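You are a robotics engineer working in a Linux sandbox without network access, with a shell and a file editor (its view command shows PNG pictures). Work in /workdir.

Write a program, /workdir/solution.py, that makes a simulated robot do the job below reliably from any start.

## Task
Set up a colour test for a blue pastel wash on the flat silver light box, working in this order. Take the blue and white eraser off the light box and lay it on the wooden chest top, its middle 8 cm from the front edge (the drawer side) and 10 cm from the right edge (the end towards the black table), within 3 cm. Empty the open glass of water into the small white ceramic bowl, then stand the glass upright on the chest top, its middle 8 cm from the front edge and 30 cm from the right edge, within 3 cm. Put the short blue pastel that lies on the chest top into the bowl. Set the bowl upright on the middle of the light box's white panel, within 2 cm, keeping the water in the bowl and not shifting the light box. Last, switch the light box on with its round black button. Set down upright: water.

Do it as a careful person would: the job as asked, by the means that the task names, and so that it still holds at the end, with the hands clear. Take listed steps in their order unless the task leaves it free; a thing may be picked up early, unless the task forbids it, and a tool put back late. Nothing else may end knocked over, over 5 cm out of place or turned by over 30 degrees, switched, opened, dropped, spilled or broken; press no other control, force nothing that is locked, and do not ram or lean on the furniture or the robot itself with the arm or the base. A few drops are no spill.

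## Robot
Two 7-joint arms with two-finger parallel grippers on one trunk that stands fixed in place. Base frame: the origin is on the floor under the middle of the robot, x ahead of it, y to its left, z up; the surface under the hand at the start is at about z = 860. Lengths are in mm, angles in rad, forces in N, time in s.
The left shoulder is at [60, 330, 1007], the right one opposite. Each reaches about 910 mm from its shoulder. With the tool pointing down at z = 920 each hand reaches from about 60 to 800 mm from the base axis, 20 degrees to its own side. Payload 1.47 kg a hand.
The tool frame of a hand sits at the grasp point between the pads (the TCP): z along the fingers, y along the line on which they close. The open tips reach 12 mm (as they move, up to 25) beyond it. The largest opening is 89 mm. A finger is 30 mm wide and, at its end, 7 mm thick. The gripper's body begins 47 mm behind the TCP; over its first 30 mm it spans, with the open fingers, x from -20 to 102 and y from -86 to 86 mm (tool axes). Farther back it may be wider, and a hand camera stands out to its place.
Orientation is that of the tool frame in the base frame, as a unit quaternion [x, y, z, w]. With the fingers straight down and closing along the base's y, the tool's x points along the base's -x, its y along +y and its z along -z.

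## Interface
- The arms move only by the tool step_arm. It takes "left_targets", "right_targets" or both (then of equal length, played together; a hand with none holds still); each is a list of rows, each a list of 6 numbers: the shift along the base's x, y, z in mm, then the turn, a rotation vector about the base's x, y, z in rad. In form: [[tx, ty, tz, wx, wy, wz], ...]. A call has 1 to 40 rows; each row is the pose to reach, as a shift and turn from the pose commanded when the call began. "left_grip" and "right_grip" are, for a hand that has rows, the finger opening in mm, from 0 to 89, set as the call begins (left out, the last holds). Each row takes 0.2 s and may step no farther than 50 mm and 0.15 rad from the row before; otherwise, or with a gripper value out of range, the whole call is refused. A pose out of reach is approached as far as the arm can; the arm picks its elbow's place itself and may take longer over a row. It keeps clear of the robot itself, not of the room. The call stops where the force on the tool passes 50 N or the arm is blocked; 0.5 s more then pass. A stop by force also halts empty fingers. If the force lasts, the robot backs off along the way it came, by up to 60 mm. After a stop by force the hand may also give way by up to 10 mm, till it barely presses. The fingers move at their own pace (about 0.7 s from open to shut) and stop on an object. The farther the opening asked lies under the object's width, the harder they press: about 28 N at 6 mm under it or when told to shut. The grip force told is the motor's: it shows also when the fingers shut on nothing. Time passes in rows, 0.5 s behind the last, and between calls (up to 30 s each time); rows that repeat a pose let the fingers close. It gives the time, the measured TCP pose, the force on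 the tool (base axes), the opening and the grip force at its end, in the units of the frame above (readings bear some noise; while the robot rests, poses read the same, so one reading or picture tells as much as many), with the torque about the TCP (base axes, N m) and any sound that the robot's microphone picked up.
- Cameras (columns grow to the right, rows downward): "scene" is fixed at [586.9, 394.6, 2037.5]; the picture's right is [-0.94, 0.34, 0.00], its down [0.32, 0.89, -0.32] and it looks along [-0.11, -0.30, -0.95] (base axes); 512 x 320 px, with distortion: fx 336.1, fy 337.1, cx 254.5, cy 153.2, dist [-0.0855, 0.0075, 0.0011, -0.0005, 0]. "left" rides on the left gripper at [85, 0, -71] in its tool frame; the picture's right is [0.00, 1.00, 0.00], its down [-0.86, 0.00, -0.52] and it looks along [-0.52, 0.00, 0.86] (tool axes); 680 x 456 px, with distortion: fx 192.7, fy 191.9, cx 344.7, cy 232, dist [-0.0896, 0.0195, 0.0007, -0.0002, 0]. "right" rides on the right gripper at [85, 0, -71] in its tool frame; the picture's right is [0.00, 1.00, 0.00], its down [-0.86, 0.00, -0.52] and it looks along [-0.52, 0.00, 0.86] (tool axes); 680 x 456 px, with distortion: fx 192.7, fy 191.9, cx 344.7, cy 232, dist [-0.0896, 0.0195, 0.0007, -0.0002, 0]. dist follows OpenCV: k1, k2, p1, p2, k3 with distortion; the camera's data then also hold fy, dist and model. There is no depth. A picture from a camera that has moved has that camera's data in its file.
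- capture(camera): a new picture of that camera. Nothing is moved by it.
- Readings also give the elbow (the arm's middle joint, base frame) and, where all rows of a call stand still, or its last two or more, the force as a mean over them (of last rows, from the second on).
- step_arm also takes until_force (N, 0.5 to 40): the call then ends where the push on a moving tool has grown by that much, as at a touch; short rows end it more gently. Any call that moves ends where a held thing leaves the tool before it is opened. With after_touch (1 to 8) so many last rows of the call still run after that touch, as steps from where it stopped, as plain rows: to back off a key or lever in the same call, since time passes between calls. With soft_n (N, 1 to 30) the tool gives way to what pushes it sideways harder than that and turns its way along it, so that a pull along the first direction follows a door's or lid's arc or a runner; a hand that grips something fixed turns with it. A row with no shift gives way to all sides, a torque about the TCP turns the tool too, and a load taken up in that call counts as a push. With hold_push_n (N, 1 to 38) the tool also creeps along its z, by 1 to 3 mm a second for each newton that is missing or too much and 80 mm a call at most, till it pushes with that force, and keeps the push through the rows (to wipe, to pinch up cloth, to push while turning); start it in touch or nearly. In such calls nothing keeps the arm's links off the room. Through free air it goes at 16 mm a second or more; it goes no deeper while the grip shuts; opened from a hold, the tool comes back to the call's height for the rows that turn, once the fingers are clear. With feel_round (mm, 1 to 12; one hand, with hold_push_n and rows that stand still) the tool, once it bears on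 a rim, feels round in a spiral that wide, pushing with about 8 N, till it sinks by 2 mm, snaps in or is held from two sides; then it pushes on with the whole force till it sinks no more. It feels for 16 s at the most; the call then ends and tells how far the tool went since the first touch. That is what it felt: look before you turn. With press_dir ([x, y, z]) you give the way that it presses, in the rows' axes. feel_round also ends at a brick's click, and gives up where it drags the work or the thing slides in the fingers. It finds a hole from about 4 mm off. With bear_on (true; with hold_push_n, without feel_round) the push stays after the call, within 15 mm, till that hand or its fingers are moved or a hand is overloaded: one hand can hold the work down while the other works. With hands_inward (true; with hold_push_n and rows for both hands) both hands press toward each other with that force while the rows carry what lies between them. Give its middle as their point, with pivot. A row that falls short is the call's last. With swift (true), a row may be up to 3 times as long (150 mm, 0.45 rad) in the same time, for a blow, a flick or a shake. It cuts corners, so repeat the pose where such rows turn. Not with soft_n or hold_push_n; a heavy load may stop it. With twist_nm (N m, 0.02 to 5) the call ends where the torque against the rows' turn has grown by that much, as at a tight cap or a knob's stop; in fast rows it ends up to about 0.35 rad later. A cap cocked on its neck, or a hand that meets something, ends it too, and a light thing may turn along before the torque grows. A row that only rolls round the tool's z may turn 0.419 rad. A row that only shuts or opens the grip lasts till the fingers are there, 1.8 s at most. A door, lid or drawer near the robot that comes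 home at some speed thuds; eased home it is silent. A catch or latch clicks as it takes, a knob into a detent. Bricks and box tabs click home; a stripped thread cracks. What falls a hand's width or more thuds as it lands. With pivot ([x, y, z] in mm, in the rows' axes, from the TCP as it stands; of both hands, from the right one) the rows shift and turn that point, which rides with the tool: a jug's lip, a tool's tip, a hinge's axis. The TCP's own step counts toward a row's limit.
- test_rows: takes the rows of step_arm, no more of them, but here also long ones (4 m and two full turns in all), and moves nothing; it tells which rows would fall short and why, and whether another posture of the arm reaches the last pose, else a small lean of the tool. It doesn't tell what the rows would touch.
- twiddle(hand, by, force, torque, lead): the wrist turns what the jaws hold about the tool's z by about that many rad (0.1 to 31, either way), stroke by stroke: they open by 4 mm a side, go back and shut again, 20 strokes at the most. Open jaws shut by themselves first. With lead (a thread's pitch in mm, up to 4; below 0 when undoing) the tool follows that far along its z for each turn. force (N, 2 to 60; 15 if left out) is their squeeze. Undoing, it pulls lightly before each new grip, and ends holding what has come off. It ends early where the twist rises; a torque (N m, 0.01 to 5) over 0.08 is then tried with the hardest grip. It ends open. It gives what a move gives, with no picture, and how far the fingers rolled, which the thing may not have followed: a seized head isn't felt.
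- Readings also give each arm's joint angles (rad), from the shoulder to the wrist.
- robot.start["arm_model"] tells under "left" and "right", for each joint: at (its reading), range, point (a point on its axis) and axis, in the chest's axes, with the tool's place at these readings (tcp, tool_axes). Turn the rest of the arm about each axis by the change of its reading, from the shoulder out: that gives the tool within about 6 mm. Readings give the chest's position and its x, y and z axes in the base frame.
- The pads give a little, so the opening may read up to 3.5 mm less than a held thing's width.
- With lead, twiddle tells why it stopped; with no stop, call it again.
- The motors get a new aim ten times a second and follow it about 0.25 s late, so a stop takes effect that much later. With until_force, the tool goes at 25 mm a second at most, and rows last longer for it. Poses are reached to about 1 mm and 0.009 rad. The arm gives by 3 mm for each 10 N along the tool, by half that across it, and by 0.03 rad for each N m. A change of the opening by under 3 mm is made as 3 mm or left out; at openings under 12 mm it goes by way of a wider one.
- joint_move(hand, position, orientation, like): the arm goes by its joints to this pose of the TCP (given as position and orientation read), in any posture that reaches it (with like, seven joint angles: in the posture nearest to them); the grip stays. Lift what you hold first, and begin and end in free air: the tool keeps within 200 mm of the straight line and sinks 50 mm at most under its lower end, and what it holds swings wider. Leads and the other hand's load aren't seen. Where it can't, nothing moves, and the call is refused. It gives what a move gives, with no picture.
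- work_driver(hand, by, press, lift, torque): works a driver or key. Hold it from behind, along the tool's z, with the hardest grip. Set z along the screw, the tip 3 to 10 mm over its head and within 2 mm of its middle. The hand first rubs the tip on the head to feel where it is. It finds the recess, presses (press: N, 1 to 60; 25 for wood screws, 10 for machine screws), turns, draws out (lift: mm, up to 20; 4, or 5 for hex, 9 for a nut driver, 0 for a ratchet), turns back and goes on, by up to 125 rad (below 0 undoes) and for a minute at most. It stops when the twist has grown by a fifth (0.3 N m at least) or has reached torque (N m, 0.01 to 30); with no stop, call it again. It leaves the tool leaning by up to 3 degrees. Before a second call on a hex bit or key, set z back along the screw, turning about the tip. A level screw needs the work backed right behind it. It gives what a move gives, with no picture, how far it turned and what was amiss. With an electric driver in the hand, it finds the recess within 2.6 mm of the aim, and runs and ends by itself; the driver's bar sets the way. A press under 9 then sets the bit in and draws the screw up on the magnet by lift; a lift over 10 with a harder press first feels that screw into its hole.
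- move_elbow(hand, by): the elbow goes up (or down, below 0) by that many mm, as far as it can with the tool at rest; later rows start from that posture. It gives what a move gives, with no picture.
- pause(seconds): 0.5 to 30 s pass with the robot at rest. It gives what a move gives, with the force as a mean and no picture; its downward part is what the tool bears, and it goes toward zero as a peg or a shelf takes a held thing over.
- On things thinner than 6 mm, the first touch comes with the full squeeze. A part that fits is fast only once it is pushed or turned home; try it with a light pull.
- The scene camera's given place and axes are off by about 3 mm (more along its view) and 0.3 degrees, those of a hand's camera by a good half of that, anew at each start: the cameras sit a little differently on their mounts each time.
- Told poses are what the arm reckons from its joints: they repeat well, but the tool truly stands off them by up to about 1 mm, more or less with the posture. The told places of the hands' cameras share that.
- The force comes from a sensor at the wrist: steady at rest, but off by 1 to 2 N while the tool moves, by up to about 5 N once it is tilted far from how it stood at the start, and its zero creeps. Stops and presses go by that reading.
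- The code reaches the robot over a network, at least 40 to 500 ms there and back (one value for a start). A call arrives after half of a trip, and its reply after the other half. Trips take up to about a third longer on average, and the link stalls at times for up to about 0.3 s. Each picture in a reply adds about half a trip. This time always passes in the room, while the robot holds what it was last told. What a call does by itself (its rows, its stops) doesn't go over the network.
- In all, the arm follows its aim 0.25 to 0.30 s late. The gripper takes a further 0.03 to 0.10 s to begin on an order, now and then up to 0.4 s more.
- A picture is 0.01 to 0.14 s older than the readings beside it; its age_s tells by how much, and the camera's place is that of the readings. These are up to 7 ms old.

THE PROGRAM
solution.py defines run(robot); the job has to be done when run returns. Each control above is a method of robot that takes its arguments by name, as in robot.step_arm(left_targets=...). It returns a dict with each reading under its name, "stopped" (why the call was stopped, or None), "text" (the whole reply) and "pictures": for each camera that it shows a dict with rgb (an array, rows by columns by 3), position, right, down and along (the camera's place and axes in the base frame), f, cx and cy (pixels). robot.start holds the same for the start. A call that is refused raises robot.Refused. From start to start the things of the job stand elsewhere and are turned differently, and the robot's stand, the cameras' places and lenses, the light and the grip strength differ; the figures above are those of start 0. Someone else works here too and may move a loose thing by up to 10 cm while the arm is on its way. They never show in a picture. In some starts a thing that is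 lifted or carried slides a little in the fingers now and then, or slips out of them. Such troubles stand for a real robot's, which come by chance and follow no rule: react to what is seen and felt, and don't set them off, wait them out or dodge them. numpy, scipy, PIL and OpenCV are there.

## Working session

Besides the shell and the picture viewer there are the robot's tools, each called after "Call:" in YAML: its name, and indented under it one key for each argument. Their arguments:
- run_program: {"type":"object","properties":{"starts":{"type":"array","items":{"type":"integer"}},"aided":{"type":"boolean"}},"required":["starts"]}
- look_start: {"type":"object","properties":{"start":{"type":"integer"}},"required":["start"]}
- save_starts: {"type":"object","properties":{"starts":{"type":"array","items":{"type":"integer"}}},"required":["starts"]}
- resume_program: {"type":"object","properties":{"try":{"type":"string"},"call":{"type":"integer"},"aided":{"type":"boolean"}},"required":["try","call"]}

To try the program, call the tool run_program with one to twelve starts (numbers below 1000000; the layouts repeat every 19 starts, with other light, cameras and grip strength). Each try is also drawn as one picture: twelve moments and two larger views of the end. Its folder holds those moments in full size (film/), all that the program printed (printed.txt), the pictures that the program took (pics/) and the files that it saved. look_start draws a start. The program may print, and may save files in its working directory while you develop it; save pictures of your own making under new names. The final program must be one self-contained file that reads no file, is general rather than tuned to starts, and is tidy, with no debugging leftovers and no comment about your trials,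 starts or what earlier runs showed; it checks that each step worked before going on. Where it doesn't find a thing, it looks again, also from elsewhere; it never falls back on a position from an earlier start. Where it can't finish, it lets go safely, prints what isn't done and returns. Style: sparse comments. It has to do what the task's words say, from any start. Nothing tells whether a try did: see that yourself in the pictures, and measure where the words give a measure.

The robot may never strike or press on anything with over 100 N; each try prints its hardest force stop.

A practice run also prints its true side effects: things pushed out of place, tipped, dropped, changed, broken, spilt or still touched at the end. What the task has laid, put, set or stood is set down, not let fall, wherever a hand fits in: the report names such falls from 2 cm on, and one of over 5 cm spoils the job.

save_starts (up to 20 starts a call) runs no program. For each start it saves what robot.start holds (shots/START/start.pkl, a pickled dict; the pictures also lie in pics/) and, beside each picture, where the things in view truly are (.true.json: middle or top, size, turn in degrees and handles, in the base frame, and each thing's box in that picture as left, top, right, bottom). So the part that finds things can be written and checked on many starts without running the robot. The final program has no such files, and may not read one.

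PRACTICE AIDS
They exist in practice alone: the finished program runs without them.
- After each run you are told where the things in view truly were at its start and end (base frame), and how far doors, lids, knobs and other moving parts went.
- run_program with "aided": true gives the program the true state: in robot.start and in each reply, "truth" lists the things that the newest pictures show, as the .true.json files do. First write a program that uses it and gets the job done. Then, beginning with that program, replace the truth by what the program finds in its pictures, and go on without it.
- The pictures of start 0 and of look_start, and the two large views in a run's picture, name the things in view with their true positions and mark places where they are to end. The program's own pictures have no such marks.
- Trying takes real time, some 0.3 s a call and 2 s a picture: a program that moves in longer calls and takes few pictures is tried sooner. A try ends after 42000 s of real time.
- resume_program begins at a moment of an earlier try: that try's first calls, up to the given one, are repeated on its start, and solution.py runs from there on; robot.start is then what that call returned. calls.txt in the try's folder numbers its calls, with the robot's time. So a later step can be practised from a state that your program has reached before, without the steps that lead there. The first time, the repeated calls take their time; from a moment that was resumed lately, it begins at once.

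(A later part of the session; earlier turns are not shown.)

```bash
cd /workdir && cat build.sh && wc -l src/*.py solution.py && cat src/1_head.py src/2_arm.py
```

```text
#!/bin/sh
cd /workdir; cat src/[1-5]_*.py $1 > solution.py; python -m pyflakes solution.py 2>/dev/null; python -c "import ast;ast.parse(open('solution.py').read())"; wc -l solution.py
   129 src/1_head.py
   284 src/2_arm.py
   298 src/3_eyes.py
   143 src/4_plan.py
   364 src/5_job.py
  1287 solution.py
  2505 total
"""Colour test for a blue pastel wash: eraser off, water and pastel into the bowl, bowl on, light on.

Lengths are in mm, angles in rad. Poses are 4 x 4 matrices in the base frame.
"""
from collections import Counter, namedtuple
from contextlib import suppress
from itertools import product

import cv2
import numpy as np
from scipy.ndimage import binary_fill_holes, distance_transform_edt
from scipy.spatial.transform import Rotation, Slerp

TOP = 860.0
BOX_SIZE, BOX_HEIGHT = np.array([320.0, 420.0]), 22.0
GLASS_RADIUS, GLASS_HEIGHT = 37.0, 100.0
BOWL_RADIUS, BOWL_HEIGHT, BOWL_FLOOR, BOWL_FLARE = 59.0, 46.0, 7.0, 0.3
SIZE = {"eraser": (62.0, 22.0, 12.0), "pastel": (29.0, 13.5, 13.0)}
# Balls that cover a thing: their radius and their heights above its foot.
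BULK = {"bowl": (64, 23), "glass": (41, 20, 50, 80), "eraser": (35, 6), "pastel": (18, 6)}
FROM_EDGES = {"eraser": (80.0, 100.0), "glass": (80.0, 300.0)}
PANEL_MIDDLE = (9.0, 0.0, 0.0)
WITHIN = {"eraser": 23.0, "glass": 23.0, "pastel": 42.0, "bowl": 13.0}
ROOM_FOR = {"eraser": {"pastel": 75.0, "bowl": 105.0}, "glass": {"pastel": 115.0, "bowl": 125.0}}
WIDE_OPEN, STANDOFF, CARRY_HEIGHT = 89.0, 70.0, 46.0
READY_TILT, POUR_TILT, POUR_PACE = np.radians(40), np.radians(106), 0.06
# Rounds of viewpoints, measured from the chest top's front and right edges.
STATIONS = (((60, 400), (265, 300), (70, 130)), ((200, 110), (130, 260), (330, 440)), ((20, 270), (190, 470), (330, 220)))
CAMERA = (85.0, 0.0, -71.0)
UP = np.array([0.0, 0.0, 1.0])

Plan = namedtuple("Plan", "cost arm path joints choice")
Grip = namedtuple("Grip", "name arm pose joints hold width")
Pour = namedtuple("Pour", "azimuth lip sweep short high low")
Step = namedtuple("Step", "words needs holds act")
Post = namedtuple("Post", "x y radius top bore", defaults=[-1000.0])


class Trouble(Exception):
    """An attempt at a step has to be given up."""


# ---------------------------------------------------------------- geometry

def shift(*xyz):
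    pose = np.eye(4)
    pose[:3, 3] = np.hstack(xyz)
    return pose


def turn(axis, angle):
    i, j = {"x": (1, 2), "y": (2, 0), "z": (0, 1)}[axis]
    pose = np.eye(4)
    pose[i, i] = pose[j, j] = np.cos(angle)
    pose[j, i], pose[i, j] = np.sin(angle), -np.sin(angle)
    return pose


def place(pose):
    return pose[..., :3, 3]


def yaw_of(pose):
    return np.arctan2(pose[1, 0], pose[0, 0])


def facing(tool):
    """The azimuth towards which the fingers lean."""
    return np.arctan2(tool[1, 2], tool[0, 2])


def apply(pose, points):
    return np.asarray(points, float) @ np.swapaxes(pose[..., :3, :3], -1, -2) + place(pose)[..., None, :]


def apart(a, b):
    return np.linalg.norm(place(a)[:2] - place(b)[:2])


def raised(pose, by):
    return shift(0, 0, by) @ pose


def at_least(pose, z):
    return raised(pose, max(0.0, z - pose[2, 3]))


def wrap(angle):
    return (angle + np.pi) % (2 * np.pi) - np.pi


def compass(count):
    return np.arange(count) * 2 * np.pi / count


def ring(radius, z, count):
    return np.c_[radius * np.cos(compass(count)), radius * np.sin(compass(count)), np.full(count, z)]


def pointing(azimuth, lean, roll=0.0):
    """Fingers down and leaning towards the azimuth; unrolled, the camera is on that side."""
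    return turn("z", azimuth) @ turn("y", -lean) @ turn("x", np.pi) @ turn("z", roll)


def resample(poses, at):
    knots = np.arange(len(poses))
    out = np.tile(np.eye(4), (len(at), 1, 1))
    out[:, :3, :3] = Slerp(knots, Rotation.from_matrix(poses[:, :3, :3]))(at).as_matrix()
    out[:, :3, 3] = np.transpose([np.interp(at, knots, column) for column in place(poses).T])
    return out


def lengths(poses, step, angle):
    """Way gone at each pose, counted in steps of that shift or turn."""
    turns = Rotation.from_matrix(poses[:, :3, :3])
    parts = np.maximum(np.linalg.norm(np.diff(place(poses), axis=0), axis=1) / step,
                       (turns[1:] * turns[:-1].inv()).magnitude() / angle)
    return np.r_[0, np.cumsum(parts + 1e-6)]


def alike(a, b, step, angle):
    return lengths(np.array([a, b]), step, angle)[-1] < 1


def through(*poses):
    poses = np.array(poses)
    counts = np.ceil(np.diff(lengths(poses, 20, 0.14))).astype(int)
    return resample(poses, np.hstack([0] + [k + np.arange(1, n + 1) / n for k, n in enumerate(counts)]))


# ---------------------------------------------------------------- arms

def tip_reach(opening):
    """How far the finger tips stand beyond the TCP; the linkage swings them out as they shut."""
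    return np.sqrt(55.0 ** 2 - (opening / 2 - 8.2) ** 2) - 29.3


def finger_balls(opening):
    y, z = opening / 2, tip_reach(opening)
    one = [(x, y + 3.5, z - 3.5, 3.5) for x in (-11.5, 0, 11.5)]
    one += [(x, y + 6, z - back, 7) for x in (-9, 9) for back in (17, 32)]
    return np.vstack([one, np.multiply(one, (1, -1, 1, 1))])


def body_balls(opening):
    y, z = opening / 2, tip_reach(opening)
    side = [(0, y + 18, z - 55, 13), (0, y + 32, z - 78, 11), (0, 31, -69, 24), (0, 22, -100, 31)]
    middle = [(0, 0, -69, 23), (0, 0, -135, 42), (0, 0, -175, 45), (0, 0, -215, 47), (0, 0, -255, 52),
              (-42, 0, -101, 27), (92, 0, -82, 21), (62, 0, -108, 12)]
    return np.vstack([side, np.multiply(side, (1, -1, 1, 1)), middle])


class Arm:
    """One arm's kinematics and moves. `state` holds the robot's latest readings."""

    def __init__(self, robot, side, state):
        self.robot, self.side, self.state = robot, side, state
        model = robot.start["arm_model"][side]
        trunk = shift(robot.start["chest position"])
        trunk[:3, :3] = np.transpose(robot.start["chest axes"])
        self.zero, self.limits = np.array(model["at"]), np.array(model["range"])
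        self.points = apply(trunk, model["point"])
        self.axes = np.array(model["axis"]) @ trunk[:3, :3].T
        self.tool = shift(model["tcp"])
        self.tool[:3, :3] = np.transpose(model["tool_axes"])
        self.tool = trunk @ self.tool
        self.shoulder = self.points[0]
        # The elbow is neither folded nor stretched, and the wrist stays off its straight, singular posture.
        self.limits[3], self.limits[5] = (0.55, 2.9), (0.22, 2.7)
        self.home = shift(self.shoulder + (230, 30 if side == "left" else -70, 280)) @ pointing(0, 0.4)
        self.rest = np.array([self.bearing(self.home) * self.axes[0][2], -0.9, 0, 2.0, 0, 1.7, 0])

    def read(self, name):
        return np.array(self.state[f"{self.side}_{name}"], float)

    @property
    def pose(self):
        pose = shift(self.read("position"))
        pose[:3, :3] = Rotation.from_quat(self.read("orientation")).as_matrix()
        return pose

    @property
    def joints(self):
        return self.read("joint angles")

    @property
    def opening(self):
        return float(self.read("gripper_width"))

    def bearing(self, pose):
        x, y, _ = place(pose) - self.shoulder
        return np.arctan2(y, x)

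    def chain(self, joints):
        """Tool poses, joint places and joint axes for a batch of postures."""
        frame = np.tile(np.eye(4), (len(joints), 1, 1))
        link, points, axes = frame.copy(), [], []
        for point, axis, angle in zip(self.points, self.axes, (joints - self.zero).T):
            points.append(frame[:, :3, :3] @ point + place(frame))
            axes.append(frame[:, :3, :3] @ axis)
            link[:, :3, :3] = Rotation.from_rotvec(angle[:, None] * axis).as_matrix()
            link[:, :3, 3] = point - link[:, :3, :3] @ point
            frame = frame @ link
        return frame @ self.tool, np.stack(points, 1), np.stack(axes, 1)

    def follow(self, joints, paths):
        """Postures and joint places along a batch of paths, by least joint motion as the robot does it."""
        joints = np.tile(joints, (len(paths), 1))
        postures, places, misses = [], [], []
        for goal in paths.swapaxes(0, 1):
            for _ in range(3):
                tool, points, axes = self.chain(joints)
                error = np.c_[(place(goal) - place(tool)) / 1000,
                              Rotation.from_matrix(goal[:, :3, :3] @ tool[:, :3, :3].swapaxes(1, 2)).as_rotvec()]
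                rates = np.dstack([np.cross(axes, place(tool)[:, None] - points) / 1000, axes])
                square = rates.swapaxes(1, 2) @ rates + 1e-5 * np.eye(6)
                joints = joints + np.clip((rates @ np.linalg.solve(square, error[..., None]))[..., 0], -0.3, 0.3)
            postures.append(joints)
            places.append(points)
            misses.append(np.linalg.norm(error, axis=1))
        return np.stack(postures, 1), np.stack(places, 1), np.max(misses, axis=0)

    @staticmethod
    def link_balls(places):
        shoulder, elbow, wrist = places[..., 0, :], places[..., 3, :], places[..., 5, :]
        centres = [wrist + (elbow - wrist) * part for part in (0, 0.2, 0.4, 0.6, 0.8, 1)]
        centres += [elbow + (shoulder - elbow) * part for part in (0.33, 0.67, 1)]
        return np.stack(centres, -2), np.array([72, 60, 60, 65, 85, 105, 85, 70, 70.0])

    def balls(self):
        """The whole arm as it stands, as balls (x, y, z, radius)."""
        knuckles = [(0, side * (self.opening / 2 + 13), tip_reach(self.opening) - 44, 13) for side in (-1, 1)]
        hand = np.vstack([finger_balls(self.opening), body_balls(self.opening), knuckles]) + (0, 0, 0, 2)
        centres, radii = self.link_balls(self.chain(self.joints[None])[1][0])
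        return np.vstack([np.c_[apply(self.pose, hand[:, :3]), hand[:, 3]], np.c_[centres, radii]])

    def swing(self, start, end):
        """A free way between two poses that winds the wrist in the direction it has room for."""
        leans, twists = [], []
        for pose in (start, end):
            axis = np.cross(-UP, pose[:3, 2])
            lean = axis * np.arccos(np.clip(-pose[2, 2], -1, 1)) / max(np.linalg.norm(axis), 1e-9)
            twist = yaw_of(Rotation.from_rotvec(-lean).as_matrix() @ pose[:3, :3])
            leans.append(lean)
            twists.append(self.bearing(pose) + wrap(twist - self.bearing(pose)))
        way = []
        for part in np.linspace(0, 1, 5):
            pose = shift(place(start) + part * (place(end) - place(start)))
            pose[:3, :3] = Rotation.from_rotvec(leans[0] + part * (leans[1] - leans[0])).as_matrix()
            way.append(pose @ pointing(twists[0] + part * (twists[1] - twists[0]), 0))
        return way

    def send(self, rows, grip=None, **options):
        """Plays rows; returns why they were cut short, or None."""
        options[f"{self.side}_targets"] = np.asarray(rows, float).tolist()
        if grip is not None:
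            options[f"{self.side}_grip"] = float(np.clip(grip, 0, WIDE_OPEN))
        reply = self.robot.step_arm(**options)
        self.state.update(reply)
        return reply["stopped"] or ("out of reach" if "out of reach" in reply["text"] else None)

    def rows_to(self, poses):
        now = self.pose
        return np.c_[place(poses) - place(now), Rotation.from_matrix(poses[:, :3, :3] @ now[:3, :3].T).as_rotvec()]

    def play(self, poses, step=35.0, angle=0.11, **options):
        """Goes through the poses with a soft start and end; returns why it was cut short, or None."""
        poses = np.array([self.pose, *poses])
        gone = lengths(poses, step, angle)
        calls = int(np.ceil(gone[-1] / 36))
        count = int(np.ceil(gone[-1] / calls)) + 3
        pace = np.minimum(np.minimum(np.arange(1, count + 1), np.arange(count, 0, -1)), 4)
        for call in range(calls):
            at = np.interp((call + np.cumsum(pace) / pace.sum()) * gone[-1] / calls, gone, np.arange(len(poses)))
            stop = self.send(self.rows_to(resample(poses, at)), **options)
            if stop:
                return stop
        return None

    def feel(self, way, force, step=2.0):
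        """Goes straight on until it touches something; returns why it stopped, or None."""
        count = int(np.clip(np.ceil(np.linalg.norm(way) / step), 1, 40))
        return self.send(np.outer(np.arange(1, count + 1) / count, np.r_[way, 0, 0, 0]), until_force=force)

    def unwind(self):
        """Goes home by its joints, into the rest posture."""
        self.state.update(self.robot.joint_move(
            hand=self.side, position=place(self.home).tolist(), like=self.rest.tolist(),
            orientation=Rotation.from_matrix(self.home[:3, :3]).as_quat().tolist()))

    def grip(self, opening):
        self.send(np.zeros((3, 6)), grip=opening)
        return self.opening

    def load(self, seconds=1.0):
        self.state.update(self.robot.pause(seconds=seconds))
        return -self.read("mean force")[2]

    def can_follow(self, path):
        picks = np.unique(np.linspace(0, len(path) - 1, 24).round().astype(int))
        reply = self.robot.test_rows(**{f"{self.side}_targets": self.rows_to(path[picks]).tolist()})
        return "fall short" not in reply["text"]


# ---------------------------------------------------------------- planning

def cheapest(plans):
    return sorted(plans, key=lambda plan: plan.cost)


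class Room:
    """What is known of the things' poses, and how far a move keeps from them."""

    def __init__(self, arms):
        self.arms, self.things, self.bystanders = arms, {}, []
        self.chest_size = None

    def on_chest(self, depth, width):
        """Pose on the chest top, measured from its front and right edges."""
        return self.things["chest"] @ shift(depth, width, 0)

    @property
    def middle(self):
        return self.on_chest(*self.chest_size / 2)

    def other(self, arm):
        return self.arms[arm is self.arms[0]]

    def floor(self, points):
        """Height of what lies under each point: the light box, the chest top, or 0 beside the chest."""
        def over(pose, size):
            return (abs(apply(np.linalg.inv(pose), points)[..., :2]) < size / 2).all(-1)

        return TOP * over(self.middle, self.chest_size) + BOX_HEIGHT * over(self.things["box"], BOX_SIZE)

    def moving_with(self, name):
        """The thing's name and that of what lies in it."""
        filled = name == "bowl" and {"bowl", "pastel"} <= self.things.keys()
        return [name] + ["pastel"] * int(filled and apart(self.things["bowl"], self.things["pastel"]) < WITHIN["pastel"])

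    def move(self, name, pose):
        for rider in self.moving_with(name)[1:]:
            self.things[rider] = shift(place(pose) - place(self.things[name])) @ self.things[rider]
        self.things[name] = pose

    def posts(self, ignore=()):
        """Everything that stands about, as upright cylinders."""
        shapes = {"glass": [(0, GLASS_RADIUS, GLASS_HEIGHT)], "bowl": [(0, BOWL_RADIUS + 1, BOWL_HEIGHT, 45)],
                  "eraser": [(x, 14, 12) for x in (-20, 0, 20)], "pastel": [(x, 8, 13) for x in (-7, 7)]}
        posts = list(self.bystanders)
        for name in shapes.keys() & self.things.keys() - set(ignore):
            for along, radius, height, *bore in shapes[name]:
                x, y, z = place(self.things[name] @ shift(along, 0, height))
                posts.append(Post(x, y, radius, z, *bore))
        return posts

    def gaps(self, centres, radii, ignore=()):
        """For each obstacle, the gap to the nearest of the balls."""
        def outside(aside, above):
            far = np.hypot(np.maximum(aside, 0), np.maximum(above, 0))
            return far + np.minimum(np.maximum(aside, above), 0)

        x, y, z = np.moveaxis(centres, -1, 0)
        for post in self.posts(ignore):
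            off = np.hypot(x - post.x, y - post.y)
            yield (outside(np.maximum(off - post.radius, post.bore - off), z - post.top) - radii).min(-1)
        if "box" in self.things and "box" not in ignore:
            local = apply(np.linalg.inv(self.things["box"]), centres)
            yield (outside((np.abs(local[..., :2]) - BOX_SIZE / 2).max(-1), local[..., 2]) - radii).min(-1)

    def hides(self, name, tool):
        """Whether something stands between a small thing and the camera of a hand at that pose."""
        line = np.linspace(place(self.things[name]) + 7 * UP, place(tool @ shift(CAMERA)), 40)
        return name in SIZE and any(gap < 0 for gap in self.gaps(line, 4, [*SIZE, "box"]))

    def surround_gaps(self, arm, centres, radii):
        """Gaps to the other hand, the top, the walls behind and left of the chest, and the table on its right."""
        for centre, radius in zip(apply(self.other(arm).pose, [(0, 0, -10), (25, 0, -110)]), (40, 85)):
            yield (np.linalg.norm(centres - centre, axis=-1) - radius - radii).min(-1)
        yield (centres[..., 2] - TOP - radii).min(-1)
        if "chest" in self.things:
            depth, width, _ = np.moveaxis(apply(np.linalg.inv(self.things["chest"]), centres), -1, 0)
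            yield (self.chest_size[0] - depth - radii).min(-1)
            yield (self.chest_size[1] + 45 - width - radii).min(-1)
            yield (np.maximum(width + 190, 130 - depth) - radii).min(-1)

    def rank(self, arm, options, opening, joints=None, load=None, ignore=(), unwind=False):
        """The feasible ones of the options (extra cost, path, choice) as plans, best first."""
        longest = max(len(path) for _, path, _ in options)
        paths = np.array([path[np.minimum(np.arange(longest), len(path) - 1)] for _, path, _ in options])
        postures, places, miss = arm.follow(arm.joints if joints is None else joints, paths)
        if unwind:
            tools, points, _ = arm.chain(np.linspace(postures[:, -1], arm.rest, 16, axis=1).reshape(-1, 7))
            paths, places = np.hstack([paths, tools.reshape(-1, 16, 4, 4)]), np.hstack([places, points.reshape(-1, 16, 7, 3)])
        slack = np.minimum(postures - arm.limits[:, 0], arm.limits[:, 1] - postures)
        fine = (miss < 0.004) & (slack.min(1) > np.minimum(slack[:, 0] - 0.05, 0)).all(1)
        cost = np.array([extra for extra, _, _ in options]) + (np.clip(1 - slack.min(1) / 0.4, 0, 2) ** 2).sum(1)
        cost += 0.02 * np.linalg.norm(np.diff(postures, axis=1), axis=2).sum(1)
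        kept = np.flatnonzero(fine)
        if not len(kept):
            return []

        body = body_balls(opening)
        front = np.vstack([finger_balls(opening)] + ([] if load is None else [load]))
        links, link_radii = arm.link_balls(places[kept])
        centres, radii = np.concatenate([apply(paths[kept], body[:, :3]), links], 2), np.r_[body[:, 3], link_radii]
        gaps = np.array([*self.gaps(centres, radii, ignore), *self.surround_gaps(arm, centres, radii),
                         *self.gaps(apply(paths[kept], front[:, :3]), front[:, 3], ignore)])
        clear = (gaps.min(2) > np.minimum(gaps[:, :, 0] - 1, 2)).all(0)
        close = np.clip(1 - gaps / 25, 0, 2) ** 2
        cost[kept] += (2 * close.max(2) + 2 * close.mean(2)).sum(0)
        return cheapest(Plan(cost[k], arm, options[k][1], postures[k, -1], options[k][2]) for k in kept[clear])
```

```bash
cd /workdir && cat src/3_eyes.py
```

```text
# ---------------------------------------------------------------- pictures

def warmth(rgb):
    return np.log((rgb[..., 0] + 8) / (rgb[..., 2] + 8))


def excess(rgb, channel):
    """How far one colour channel stands above the other two."""
    return np.log((rgb[..., channel] + 15) / (np.delete(rgb, channel, -1).max(-1) + 15))


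def median(values):
    values = values[np.isfinite(values)]
    return np.median(values) if len(values) else np.nan


def best(matches, least):
    """The pose of the best of the matches (score, pose), or None if its score is too low."""
    score, pose = max(matches, key=lambda match: match[0], default=(least, None))
    return pose if score > least else None


def blur(image, sigma):
    size = 2 * int(2 * sigma + 0.5) + 1
    return cv2.GaussianBlur(image.astype(np.float32), (size, size), sigma)


def blobs(mask):
    """The cells of each connected part of a mask, largest first."""
    count, labels, stats, _ = cv2.connectedComponentsWithStats(mask.astype(np.uint8))
    order = sorted(range(1, count), key=lambda label: -stats[label, cv2.CC_STAT_AREA])
    return [np.argwhere(labels == label) for label in order[:12]]


def morph(mask, operation, size):
    shape = cv2.getStructuringElement(cv2.MORPH_ELLIPSE, (size, size))
    return cv2.morphologyEx(mask.astype(np.uint8), operation, shape) > 0


def white_balance(picture):
    """Gains that make the gripper's housing, at the foot of a hand camera's picture, grey."""
    rows, columns, _ = picture["rgb"].shape
    white = np.median(picture["rgb"][-rows // 8:, 3 * columns // 8:5 * columns // 8], axis=(0, 1)) + 1
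    return white.mean() / white


class Grid:
    """Square cells on the plane z = 0 of a frame, round its origin."""

    def __init__(self, frame, half, step):
        self.frame, self.step = frame, step
        self.middle = np.ceil(np.broadcast_to(half, 2) / step).astype(int)
        self.points = self.at(np.moveaxis(np.indices(2 * self.middle + 1), 0, -1))

    def at(self, cells):
        return ((cells - self.middle) * self.step) @ self.frame[:3, :2].T + place(self.frame)

    def peak(self, values):
        return self.frame @ shift((np.unravel_index(values.argmax(), values.shape) - self.middle) * self.step, 0)


class View:
    """A hand camera's picture, white-balanced. Where the robot is in the way it is NaN."""

    def __init__(self, picture, gains, balls):
        self.eye = np.array(picture["position"], float)
        self.axes = np.array([picture[name] for name in ("right", "down", "along")], float)
        self.focal, self.centre = np.array([picture["f"], picture["fy"]]), np.array([picture["cx"], picture["cy"]])
        self.lens = np.array(picture["dist"], float)
        self.rgb = (picture["rgb"] * gains).astype(np.float32)
        rows, columns, _ = self.rgb.shape
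        self.rgb[int(0.79 * rows):] = np.nan

        pixels = np.moveaxis(np.indices((rows // 2, columns // 2))[::-1], 0, -1) * 2 + 0.5
        rays = cv2.undistortPoints(((pixels - self.centre) / self.focal).reshape(-1, 1, 2), np.eye(3), self.lens)
        rays = np.c_[rays[:, 0], np.ones(len(rays))] @ self.axes
        rays /= np.linalg.norm(rays, axis=1, keepdims=True)
        offsets = balls[:, :3] - self.eye
        tangent = (offsets ** 2).sum(1) - balls[:, 3] ** 2
        hidden = (rays @ offsets[tangent > 0].T > np.sqrt(tangent[tangent > 0])).any(1)
        self.rgb[cv2.resize(hidden.reshape(pixels.shape[:2]).astype(np.uint8), (columns, rows)) > 0] = np.nan

    def colours(self, points):
        """The picture at a rows x columns x 3 array of points."""
        local = (points - self.eye) @ self.axes.T
        x, y = np.moveaxis(np.clip(local[..., :2] / np.maximum(local[..., 2:], 1e-3), -4, 4), -1, 0)
        k1, k2, p1, p2, k3 = self.lens
        r2 = x * x + y * y
        gain = 1 + r2 * (k1 + r2 * (k2 + r2 * k3))
        bent = np.dstack([x * gain + 2 * p1 * x * y + p2 * (r2 + 2 * x * x),
                          y * gain + 2 * p2 * x * y + p1 * (r2 + 2 * y * y)])
        pixels = (bent * self.focal + self.centre).astype(np.float32)
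        return cv2.remap(self.rgb, pixels, None, cv2.INTER_LINEAR, borderValue=[np.nan] * 3)

    def edges(self, grid):
        """Edge directions as doubled angles, from 0 to 1 long by their contrast."""
        light = blur(np.log(self.colours(grid.points) + 20), 0.8)
        slope = np.gradient(light, axis=0) + 1j * np.gradient(light, axis=1)
        doubled, energy = (slope ** 2).mean(-1), blur((abs(slope) ** 2).mean(-1), 1)
        crest = cv2.dilate(np.nan_to_num(energy), np.ones((3, 3)))
        return (blur(doubled.real, 1) + 1j * blur(doubled.imag, 1)) / (crest + 0.006 ** 2)


def share(views, points, measure):
    """Mean of a measure of colour over the views that show each point; 0 where none does."""
    colours = np.array([view.colours(points) for view in views])
    seen = np.isfinite(colours[..., 0])
    return np.where(seen, measure(colours), 0).sum(0) / np.maximum(seen.sum(0), 1)


def ring_scores(views, grid, radius, height):
    """For each cell, how well a circle above it runs along edges in the views."""
    half = int(radius / grid.step) + 2
    i, j = np.indices((2 * half + 1,) * 2) - half
    band = np.maximum(1 - abs(np.hypot(i, j) - radius / grid.step), 0)
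    band /= band.sum()
    across = band * np.exp(2j * np.arctan2(j, i))

    def summed(image, kernel):
        return cv2.filter2D(image.astype(np.float32), -1, kernel)[half:-half, half:-half]

    wider = Grid(grid.frame @ shift(0, 0, height), (grid.middle + half - 0.5) * grid.step, grid.step)
    edges = np.array([view.edges(wider) for view in views])
    total, seen = np.nansum(edges, axis=0), summed(np.isfinite(edges).sum(0), band)
    return (summed(total.real, across.real) + summed(total.imag, across.imag)) / np.maximum(seen, 0.7 * len(views))


def fit_rings(views, grid, rings, allowed=True):
    """Score and pose of the best match of circles (radius, height) on one axis."""
    scores = blur(np.mean([ring_scores(views, grid, *circle) for circle in rings], axis=0), 2 / grid.step) * allowed
    return scores.max(), grid.peak(scores)


def rectangle(grid, cells):
    """Middle pose and size of the rectangle round the cells, its x axis as near to the base's as can be."""
    points = grid.at(cells)
    frame = turn("z", wrap(4 * np.radians(cv2.minAreaRect(points[:, :2].astype(np.float32))[2])) / 4)
    local = points @ frame[:3, :3]
    return frame @ shift((local.min(0) + local.max(0)) / 2), np.ptp(local, axis=0)[:2]


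def snap(views, middle, size, lines):
    """Shifts a rectangle a little, so that the lines at these distances along its x and its y lie on edges."""
    grid, tries = Grid(middle, size / 2 + 15, 1.0), np.arange(-9, 10)
    edges = sum(np.nan_to_num(view.edges(grid).real) for view in views)
    return middle @ shift([tries[profile[centre + tries[:, None] + distances].sum(1).argmax()]
                           for profile, centre, distances in zip((edges.sum(1), -edges.sum(0)), grid.middle, lines)], 0)


# ---------------------------------------------------------------- finding things

RINGS = {"glass": ((33.5, 99), (37.5, 89), (36, 20)), "bowl": ((58.5, 45),), "jar": ((29, 131),)}
LEAST_SCORE = {"glass": 0.25, "bowl": 0.35, "jar": 0.33}
BLUE_AREA = {"eraser": (470, 1400), "pastel": (130, 470)}
# Edges of the light box's frame and panel, from its middle along its x and its y.
BOX_LINES = ((-158, -120, 138, 158), (-208, -188, 188, 208))


def find_chest(views):
    """Pose of the wooden top's front right corner and the top's depth and width, or None."""
    grid = Grid(shift(550, 0, TOP), (550, 850), 2.5)
    wood = share(views, grid.points, lambda rgb: (warmth(rgb) > 0.2) & (rgb[..., 0] > 65)) > 0.55
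    for cells in blobs(morph(morph(wood, cv2.MORPH_OPEN, 3), cv2.MORPH_CLOSE, 13))[:1]:
        middle, size = rectangle(grid, cells)
        if (size > BOX_SIZE).all():
            half = np.round(size / 2).astype(int)
            near, far = (snap(views, middle, size, corner[:, None]) @ shift(corner, 0) for corner in (-half, half))
            return near, place(np.linalg.inv(near) @ far)[:2]
    return None


def find_box(views, room):
    """Poses of the light box's top, x pointing away from the button's side, and of its button, or None."""
    grid = Grid(raised(room.middle, BOX_HEIGHT), room.chest_size / 2 - 5, 2.0)
    grey = morph(share(views, grid.points, lambda rgb: warmth(rgb) < 0.16) > 0.5, cv2.MORPH_OPEN, 13)
    inset = 70.0
    core = blobs(distance_transform_edt(binary_fill_holes(grey)) * grid.step > inset)
    if not core:
        return None
    box, size = rectangle(grid, core[0])
    if not np.allclose(np.sort(size) + 2 * inset, BOX_SIZE, atol=20):
        return None
    box = box @ turn("z", np.pi / 2 * (size[0] > size[1]))

    top = Grid(raised(box, 2), BOX_SIZE / 2 - 5, 1.0)
    light = share(views, top.points, lambda rgb: np.log(rgb.max(-1) + 20))
    border = (abs(apply(np.linalg.inv(box), top.points)[..., :2]) > BOX_SIZE / 2 - 35).any(-1)
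    dark = (blur(light, 9) - blur(light, 3.5)) * (border & morph(light > 0, cv2.MORPH_ERODE, 25))
    if dark.max() < 0.2:
        return None
    button = top.peak(dark)
    box = box @ turn("z", np.pi * ((place(button) - place(box)) @ box[:3, 0] > 0))
    return snap(views, box, BOX_SIZE, BOX_LINES), button


def find_bystanders(views, room):
    """The closed jar and the green sprayer, as posts."""
    grid = Grid(room.middle, room.chest_size / 2, 2.0)
    posts = []
    jar = best([fit_rings(views, grid, RINGS["jar"])], LEAST_SCORE["jar"])
    if jar is not None:
        posts.append(Post(*place(jar)[:2], 38, TOP + 132))
    green = blur(np.mean([share(views, grid.points + height * UP, lambda rgb: excess(rgb, 1) > 0.2)
                          for height in (15, 60, 110)], axis=0), 8)
    if green.max() > 0.5:
        posts.append(Post(*place(grid.peak(green))[:2], 54, TOP + 226))
    return posts


def find_round(views, room, name, near, reach):
    """Pose of the glass's or the bowl's foot within reach of a pose, or None."""
    matches = []
    for level in (TOP, TOP + BOX_HEIGHT):
        grid = Grid(raised(near, level - near[2, 3]), reach, 1.0 if len(views) == 1 else 1.5)
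        allowed = room.floor(grid.points) == level
        for post in room.posts(ignore=[name, "glass", *SIZE]):
            allowed &= np.linalg.norm(grid.points[..., :2] - (post.x, post.y), axis=-1) > post.radius + 20
        if name == "bowl":
            allowed &= blur(share(views, grid.points + BOWL_HEIGHT * UP, warmth), 15 / grid.step) < 0.27
        if allowed.any():
            matches.append(fit_rings(views, grid, RINGS[name], allowed))
    pose = best(matches, LEAST_SCORE[name])
    if pose is not None and name == "bowl":
        # Seen at a slant, a small error in the camera's height shifts the rim; its known size sets that right.
        matches = [fit_rings(views, Grid(raised(pose, by), 14, 1.0), RINGS[name]) for by in (-4, -2, 0, 2, 4)]
        pose[:2, 3] = best(matches, -1)[:2, 3]
    return pose


def find_blue(views, room, name, near, reach):
    """Pose of the eraser's or the pastel's foot, x along it, within reach of a pose, or None."""
    height = SIZE[name][2]
    points = Grid(near, reach, 1.0).points
    floor = room.floor(points)
    points[..., 2] = floor + height / 2
    blue = (share(views, points, lambda rgb: excess(rgb, 2) > 0.22) >= 0.5) & (floor > 0)
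    matches = []
    for cells in blobs(morph(morph(blue, cv2.MORPH_CLOSE, 5), cv2.MORPH_OPEN, 3)):
        patch = points[tuple(cells.T)]
        moments = cv2.moments(cv2.convexHull(patch[:, :2].astype(np.float32)))
        area = max(moments["m00"], 1)
        middle = np.array([moments["m10"] / area, moments["m01"] / area, np.median(patch[:, 2]) - height / 2])
        slant = (middle - views[0].eye)[:2] / (views[0].eye[2] - middle[2]) * (len(views) == 1)
        least, most = BLUE_AREA[name]
        if least < area / (1 + 0.35 * np.linalg.norm(slant)) < most:
            spread = np.array([[moments["mu20"], moments["mu11"]], [moments["mu11"], moments["mu02"]]]) / area
            x, y = np.linalg.eigh(spread - np.outer(slant, slant) * height ** 2 / 14)[1][:, 1]
            matches.append(shift(middle) @ turn("z", yaw_of(near) + wrap(2 * (np.arctan2(y, x) - yaw_of(near))) / 2))
    if name == "pastel" and "eraser" in room.things:
        matches = [match for match in matches if apart(match, room.things["eraser"] @ shift(-12, 0, 0)) > 19]
    pose = min(matches, key=lambda match: apart(match, near), default=None)
    if name == "eraser" and pose is not None:
        ways = [pose @ turn("z", angle) @ shift(12, 0, 0) for angle in (0, np.pi)]
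        return max(ways, key=lambda way: white_end(views, way @ shift(19, 0, height)))
    return pose


def find(views, room, name, near, reach):
    return (find_blue if name in SIZE else find_round)(views, room, name, near, reach)


def white_end(views, pose):
    """How well the three edges of the eraser's bare end show round a pose."""
    grid = Grid(pose, 20, 1.0)
    edges = np.nansum([view.edges(grid).real for view in views], axis=0)
    sides, ends = -edges[13:28].mean(0), edges[:, 13:28].mean(1)
    return sides[6:13].max() + sides[28:35].max() + min(ends[5:14].max(), ends[27:36].max())


def find_held(view, name, pose):
    """Where the glass or bowl is that the fingers should hold at a pose, its x the way they point, or None."""
    matches = []
    for drop in range(-8, 42, 2):
        grid = Grid(raised(pose, -drop), (10, 4), 1.0)
        if name == "bowl":
            scores = ring_scores([view], grid, *RINGS[name][0])
        else:
            # From above the glass shows many circles; the rim is the one with none outside it.
            inner, rim, *outer = (ring_scores([view], grid, radius, 99) for radius in (31, 35, 41, 45, 49))
            scores = 0.3 * inner + 0.7 * (rim - np.maximum(np.max(outer, axis=0), 0.15))
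        matches.append((scores.max(), grid.peak(scores)))
    return best(matches, 0.25)


def water_tint(view, bowl):
    """How much bluer the bowl is low down than high on its wall."""
    wall, bottom = (median(warmth(view.colours(apply(bowl, ring(radius, height, 60))[None])))
                    for radius, height in ((53, 34), (36, 14)))
    return wall - bottom


def glow(view, room):
    """How much brighter the light box's panel is than the wood."""
    panel = view.colours(Grid(room.things["box"], (110, 170), 5.0).points)
    top = view.colours(Grid(room.middle, room.chest_size / 2, 5.0).points)
    return np.log(median(panel) / median(top[warmth(top) > 0.2]))
```

```bash
cd /workdir && cat src/4_plan.py
```

```text
# ---------------------------------------------------------------- grasps and routes

def grasps(name):
    """Ways to take a thing: (width, opening to come with, [(cost, tool pose in the thing's frame)])."""
    if name == "glass":
        return [(2 * GLASS_RADIUS, WIDE_OPEN,
                 [(cost, turn("z", azimuth) @ shift(-1, 0, GLASS_HEIGHT - 21) @ pointing(0, lean))
                  for azimuth in compass(36) for cost, lean in ((0, 0.96), (0.8, 0.8), (2, 0.62))])]
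    if name == "bowl":
        wall = shift(2.5 - BOWL_RADIUS, 0, BOWL_HEIGHT)
        return [(5.0, 26.0, [(0, turn("z", azimuth) @ wall @ pointing(0, BOWL_FLARE, roll) @ shift(0, 0, -2))
                             for azimuth in compass(24) for roll in (np.pi / 2, -np.pi / 2)])]
    length, breadth, _ = SIZE[name]
    ways = []
    for extra, width, azimuth, leans, cants in ((0, breadth, 0, (0, 0.2, -0.2, 0.4, -0.4, 0.6, -0.6), (0, 0.1, -0.1)),
                                                (1.5, length, np.pi / 2, (0, 0.2, -0.2, 0.35, -0.35), (0,))):
        for spare in (20, 13):
            holds = []
            for flip, lean, cant in product((0, np.pi), leans, cants):
                # Leaning fingers take the thing near their lowest corner, which all but touches the ground.
                off = 9 * np.sign(lean)
                lift = 1 + (15 - abs(off)) * abs(np.sin(lean)) + (width + spare + 10) / 2 * abs(np.sin(cant))
                holds.append((extra + 3 * lean ** 2 + 15 * abs(cant) + (20 - spare) / 5,
                              shift(0, 0, lift) @ pointing(azimuth + flip, lean) @ turn("x", cant)
                              @ shift(off, 0, -tip_reach(width))))
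            ways.append((width, width + spare, holds))
    return ways


def load_balls(name, hold):
    """The outline of a held thing as balls in the tool frame; the glass gets room to slide down."""
    if name == "glass":
        points, radius = np.vstack([ring(GLASS_RADIUS - 5, z, 12) for z in (-25, 5, 35, 65, 95)]), 5
    elif name == "bowl":
        points, radius = np.vstack([ring(BOWL_RADIUS - 4, 41, 24), ring(46, 18, 12), ring(32, 5, 12)]), 5
    else:
        length, breadth, height = SIZE[name]
        points, radius = [(x * (length - height) / 2, y * (breadth - height) / 2, height / 2)
                          for x in (-1, 0, 1) for y in (-1, 1)], height / 2
    return np.c_[apply(np.linalg.inv(hold), points), np.full(len(points), radius)]


def pouring(bowl, hold, style, tilts):
    """Tool poses that tip the glass over its lip, which moves in over the bowl and sinks as the glass tilts."""
    poses = []
    for tilt in tilts:
        slope = np.tan(np.clip(tilt, 0.01, 1.57))
        short = max(16, style.short - style.high * slope)
        high = min(style.high, style.low + (BOWL_RADIUS - 10) / slope)
        poses.append(shift(place(bowl)) @ turn("z", style.azimuth + style.lip + style.sweep * tilt / POUR_TILT)
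                     @ shift(-short, 0, BOWL_HEIGHT + high) @ turn("y", tilt)
                     @ shift(-GLASS_RADIUS, 0, -GLASS_HEIGHT) @ turn("z", -facing(hold) - style.lip) @ hold)
    return np.array(poses)


def way_to(arm, pose):
    """Poses that lead an empty hand above the things and down to a pose."""
    return [arm.pose, *arm.swing(at_least(arm.pose, TOP + 200), at_least(pose, TOP + 200)), pose]


def plan_retreat(room, arm):
    """Plans that lift the empty hand and draw it back, all or part of the way, to where the arm can unwind."""
    options = []
    for height, inward, count in product((290, 220, 150, 80), (110, 50, 0), (5, 4, 3, 2)):
        clear = shift(turn("z", arm.bearing(arm.pose))[:3, 0] * -inward) @ at_least(arm.pose, TOP + height)
        way = arm.swing(clear, arm.home)[:count]
        if way[-1][2, 3] > TOP + 310:
            options.append(((inward - height) / 500 - count / 4, through(arm.pose, *way), None))
    return room.rank(arm, options, arm.opening, unwind=True)


def routes(room, grip, end, height):
    """Ways (cost, tool poses) to carry a thing level, at a height, to a tool pose; straight ones over the top are cheap."""
    first, last = np.array([grip.pose, end]) @ np.linalg.inv(grip.hold)
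    ends = np.array([at_least(first, TOP + height), at_least(last, TOP + height)])
    middle = resample(ends, [0.5])[0]
    far = apart(first, last) > 60
    if far:
        middle[2, 3] = TOP + height
    for aside in (0, 45, -45, 100, -100, 150, -150) if far else (0,):
        via = shift(aside * np.cross(UP, place(last) - place(first)) / max(apart(first, last), 1)) @ middle
        overhang = place(np.linalg.inv(room.things["chest"]) @ np.array([via, last]))[:, :2].min() < 35
        yield abs(aside) / 400 + 2 * overhang, [pose @ grip.hold for pose in (first, ends[0], via, ends[1], last)]


def plan_carry(room, grip, ends):
    """Plans that bring a held thing to one of the ends (cost, tool poses to finish with, choice), low if it can be."""
    plans = []
    for dear, height in ((0, CARRY_HEIGHT), (1.5, 86), (3, 125), (4, 170)):
        if plans and plans[0].cost < dear + 2.5:
            break
        options = [(dear + cost + extra, through(*route, *poses[1:]), (route, choice))
                   for cost, poses, choice in ends for extra, route in routes(room, grip, poses[0], height)]
        plans = cheapest(plans + room.rank(grip.arm, options, min(grip.width + 16, WIDE_OPEN), grip.joints,
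                                           load_balls(grip.name, grip.hold), room.moving_with(grip.name)))
    return plans


def plan_put(room, grip, goal):
    """Plans to set a held thing down at the goal, turned in any way."""
    yaw = yaw_of(grip.pose @ np.linalg.inv(grip.hold))
    heights = (BOWL_HEIGHT + 4, 4) if grip.name == "pastel" else (4,)
    return plan_carry(room, grip, [
        (0.1 * abs(by), [shift(place(goal) + height * UP) @ turn("z", yaw + by) @ grip.hold for height in heights], None)
        for by in np.linspace(-2.1, 2.1, 15)])


def plan_pour(room, grip):
    """Plans to pour, straight ahead if that can be done, else over a lip to one side or with a sweep."""
    def plans(dear, twists, low):
        ends = []
        for by, twist, (cost, *begin) in product(np.linspace(-1.2, 1.2, 9), twists, ((0, 78, 100), (1, 16, 142))):
            style = Pour(facing(grip.pose) + by, *twist, *begin, low)
            ends.append((dear + cost, pouring(room.things["bowl"], grip.hold, style, np.linspace(0, POUR_TILT, 12)), style))
        return plan_carry(room, grip, ends)

    return (plans(0, [(0, 0)], 13)
            or plans(1.5, [(0, 0), (0, 0.8), (0, -0.8), (0.6, 0), (-0.6, 0), (0.6, 1.6), (-0.6, -1.6)], 28))


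def plan_grasp(room, name, sequel, tried):
    """Plans for those grasps after which the sequel, which plans from a grip on, can be done too."""
    def drawback(pose):
        repeats = sum(alike(pose, old, 30, 0.25) for old in tried)
        return repeats ** 2 + 1.5 * room.hides(name, pose @ shift(0, 0, -STANDOFF))

    ignore = room.moving_with(name) + ["box"] * int(room.things[name][2, 3] > TOP + BOX_HEIGHT / 2)
    plans = []
    for arm, (width, opening, holds) in product(room.arms, grasps(name)):
        poses = [room.things[name] @ hold for _, hold in holds]
        options = [(cost + drawback(pose), through(*way_to(arm, pose @ shift(0, 0, -STANDOFF)), pose),
                    (hold, width, opening)) for pose, (cost, hold) in zip(poses, holds)]
        plans += room.rank(arm, options, opening, ignore=ignore)
    whole = []
    for count, plan in enumerate(cheapest(plans)[:40]):
        if whole and (count >= 10 or min(done.cost for done in whole) < plan.cost + 0.3):
            break
        after = sequel(Grip(name, plan.arm, plan.path[-1], plan.joints, *plan.choice[:2]))
        if after:
            whole.append(plan._replace(cost=plan.cost + after[0].cost))
    return whole
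```

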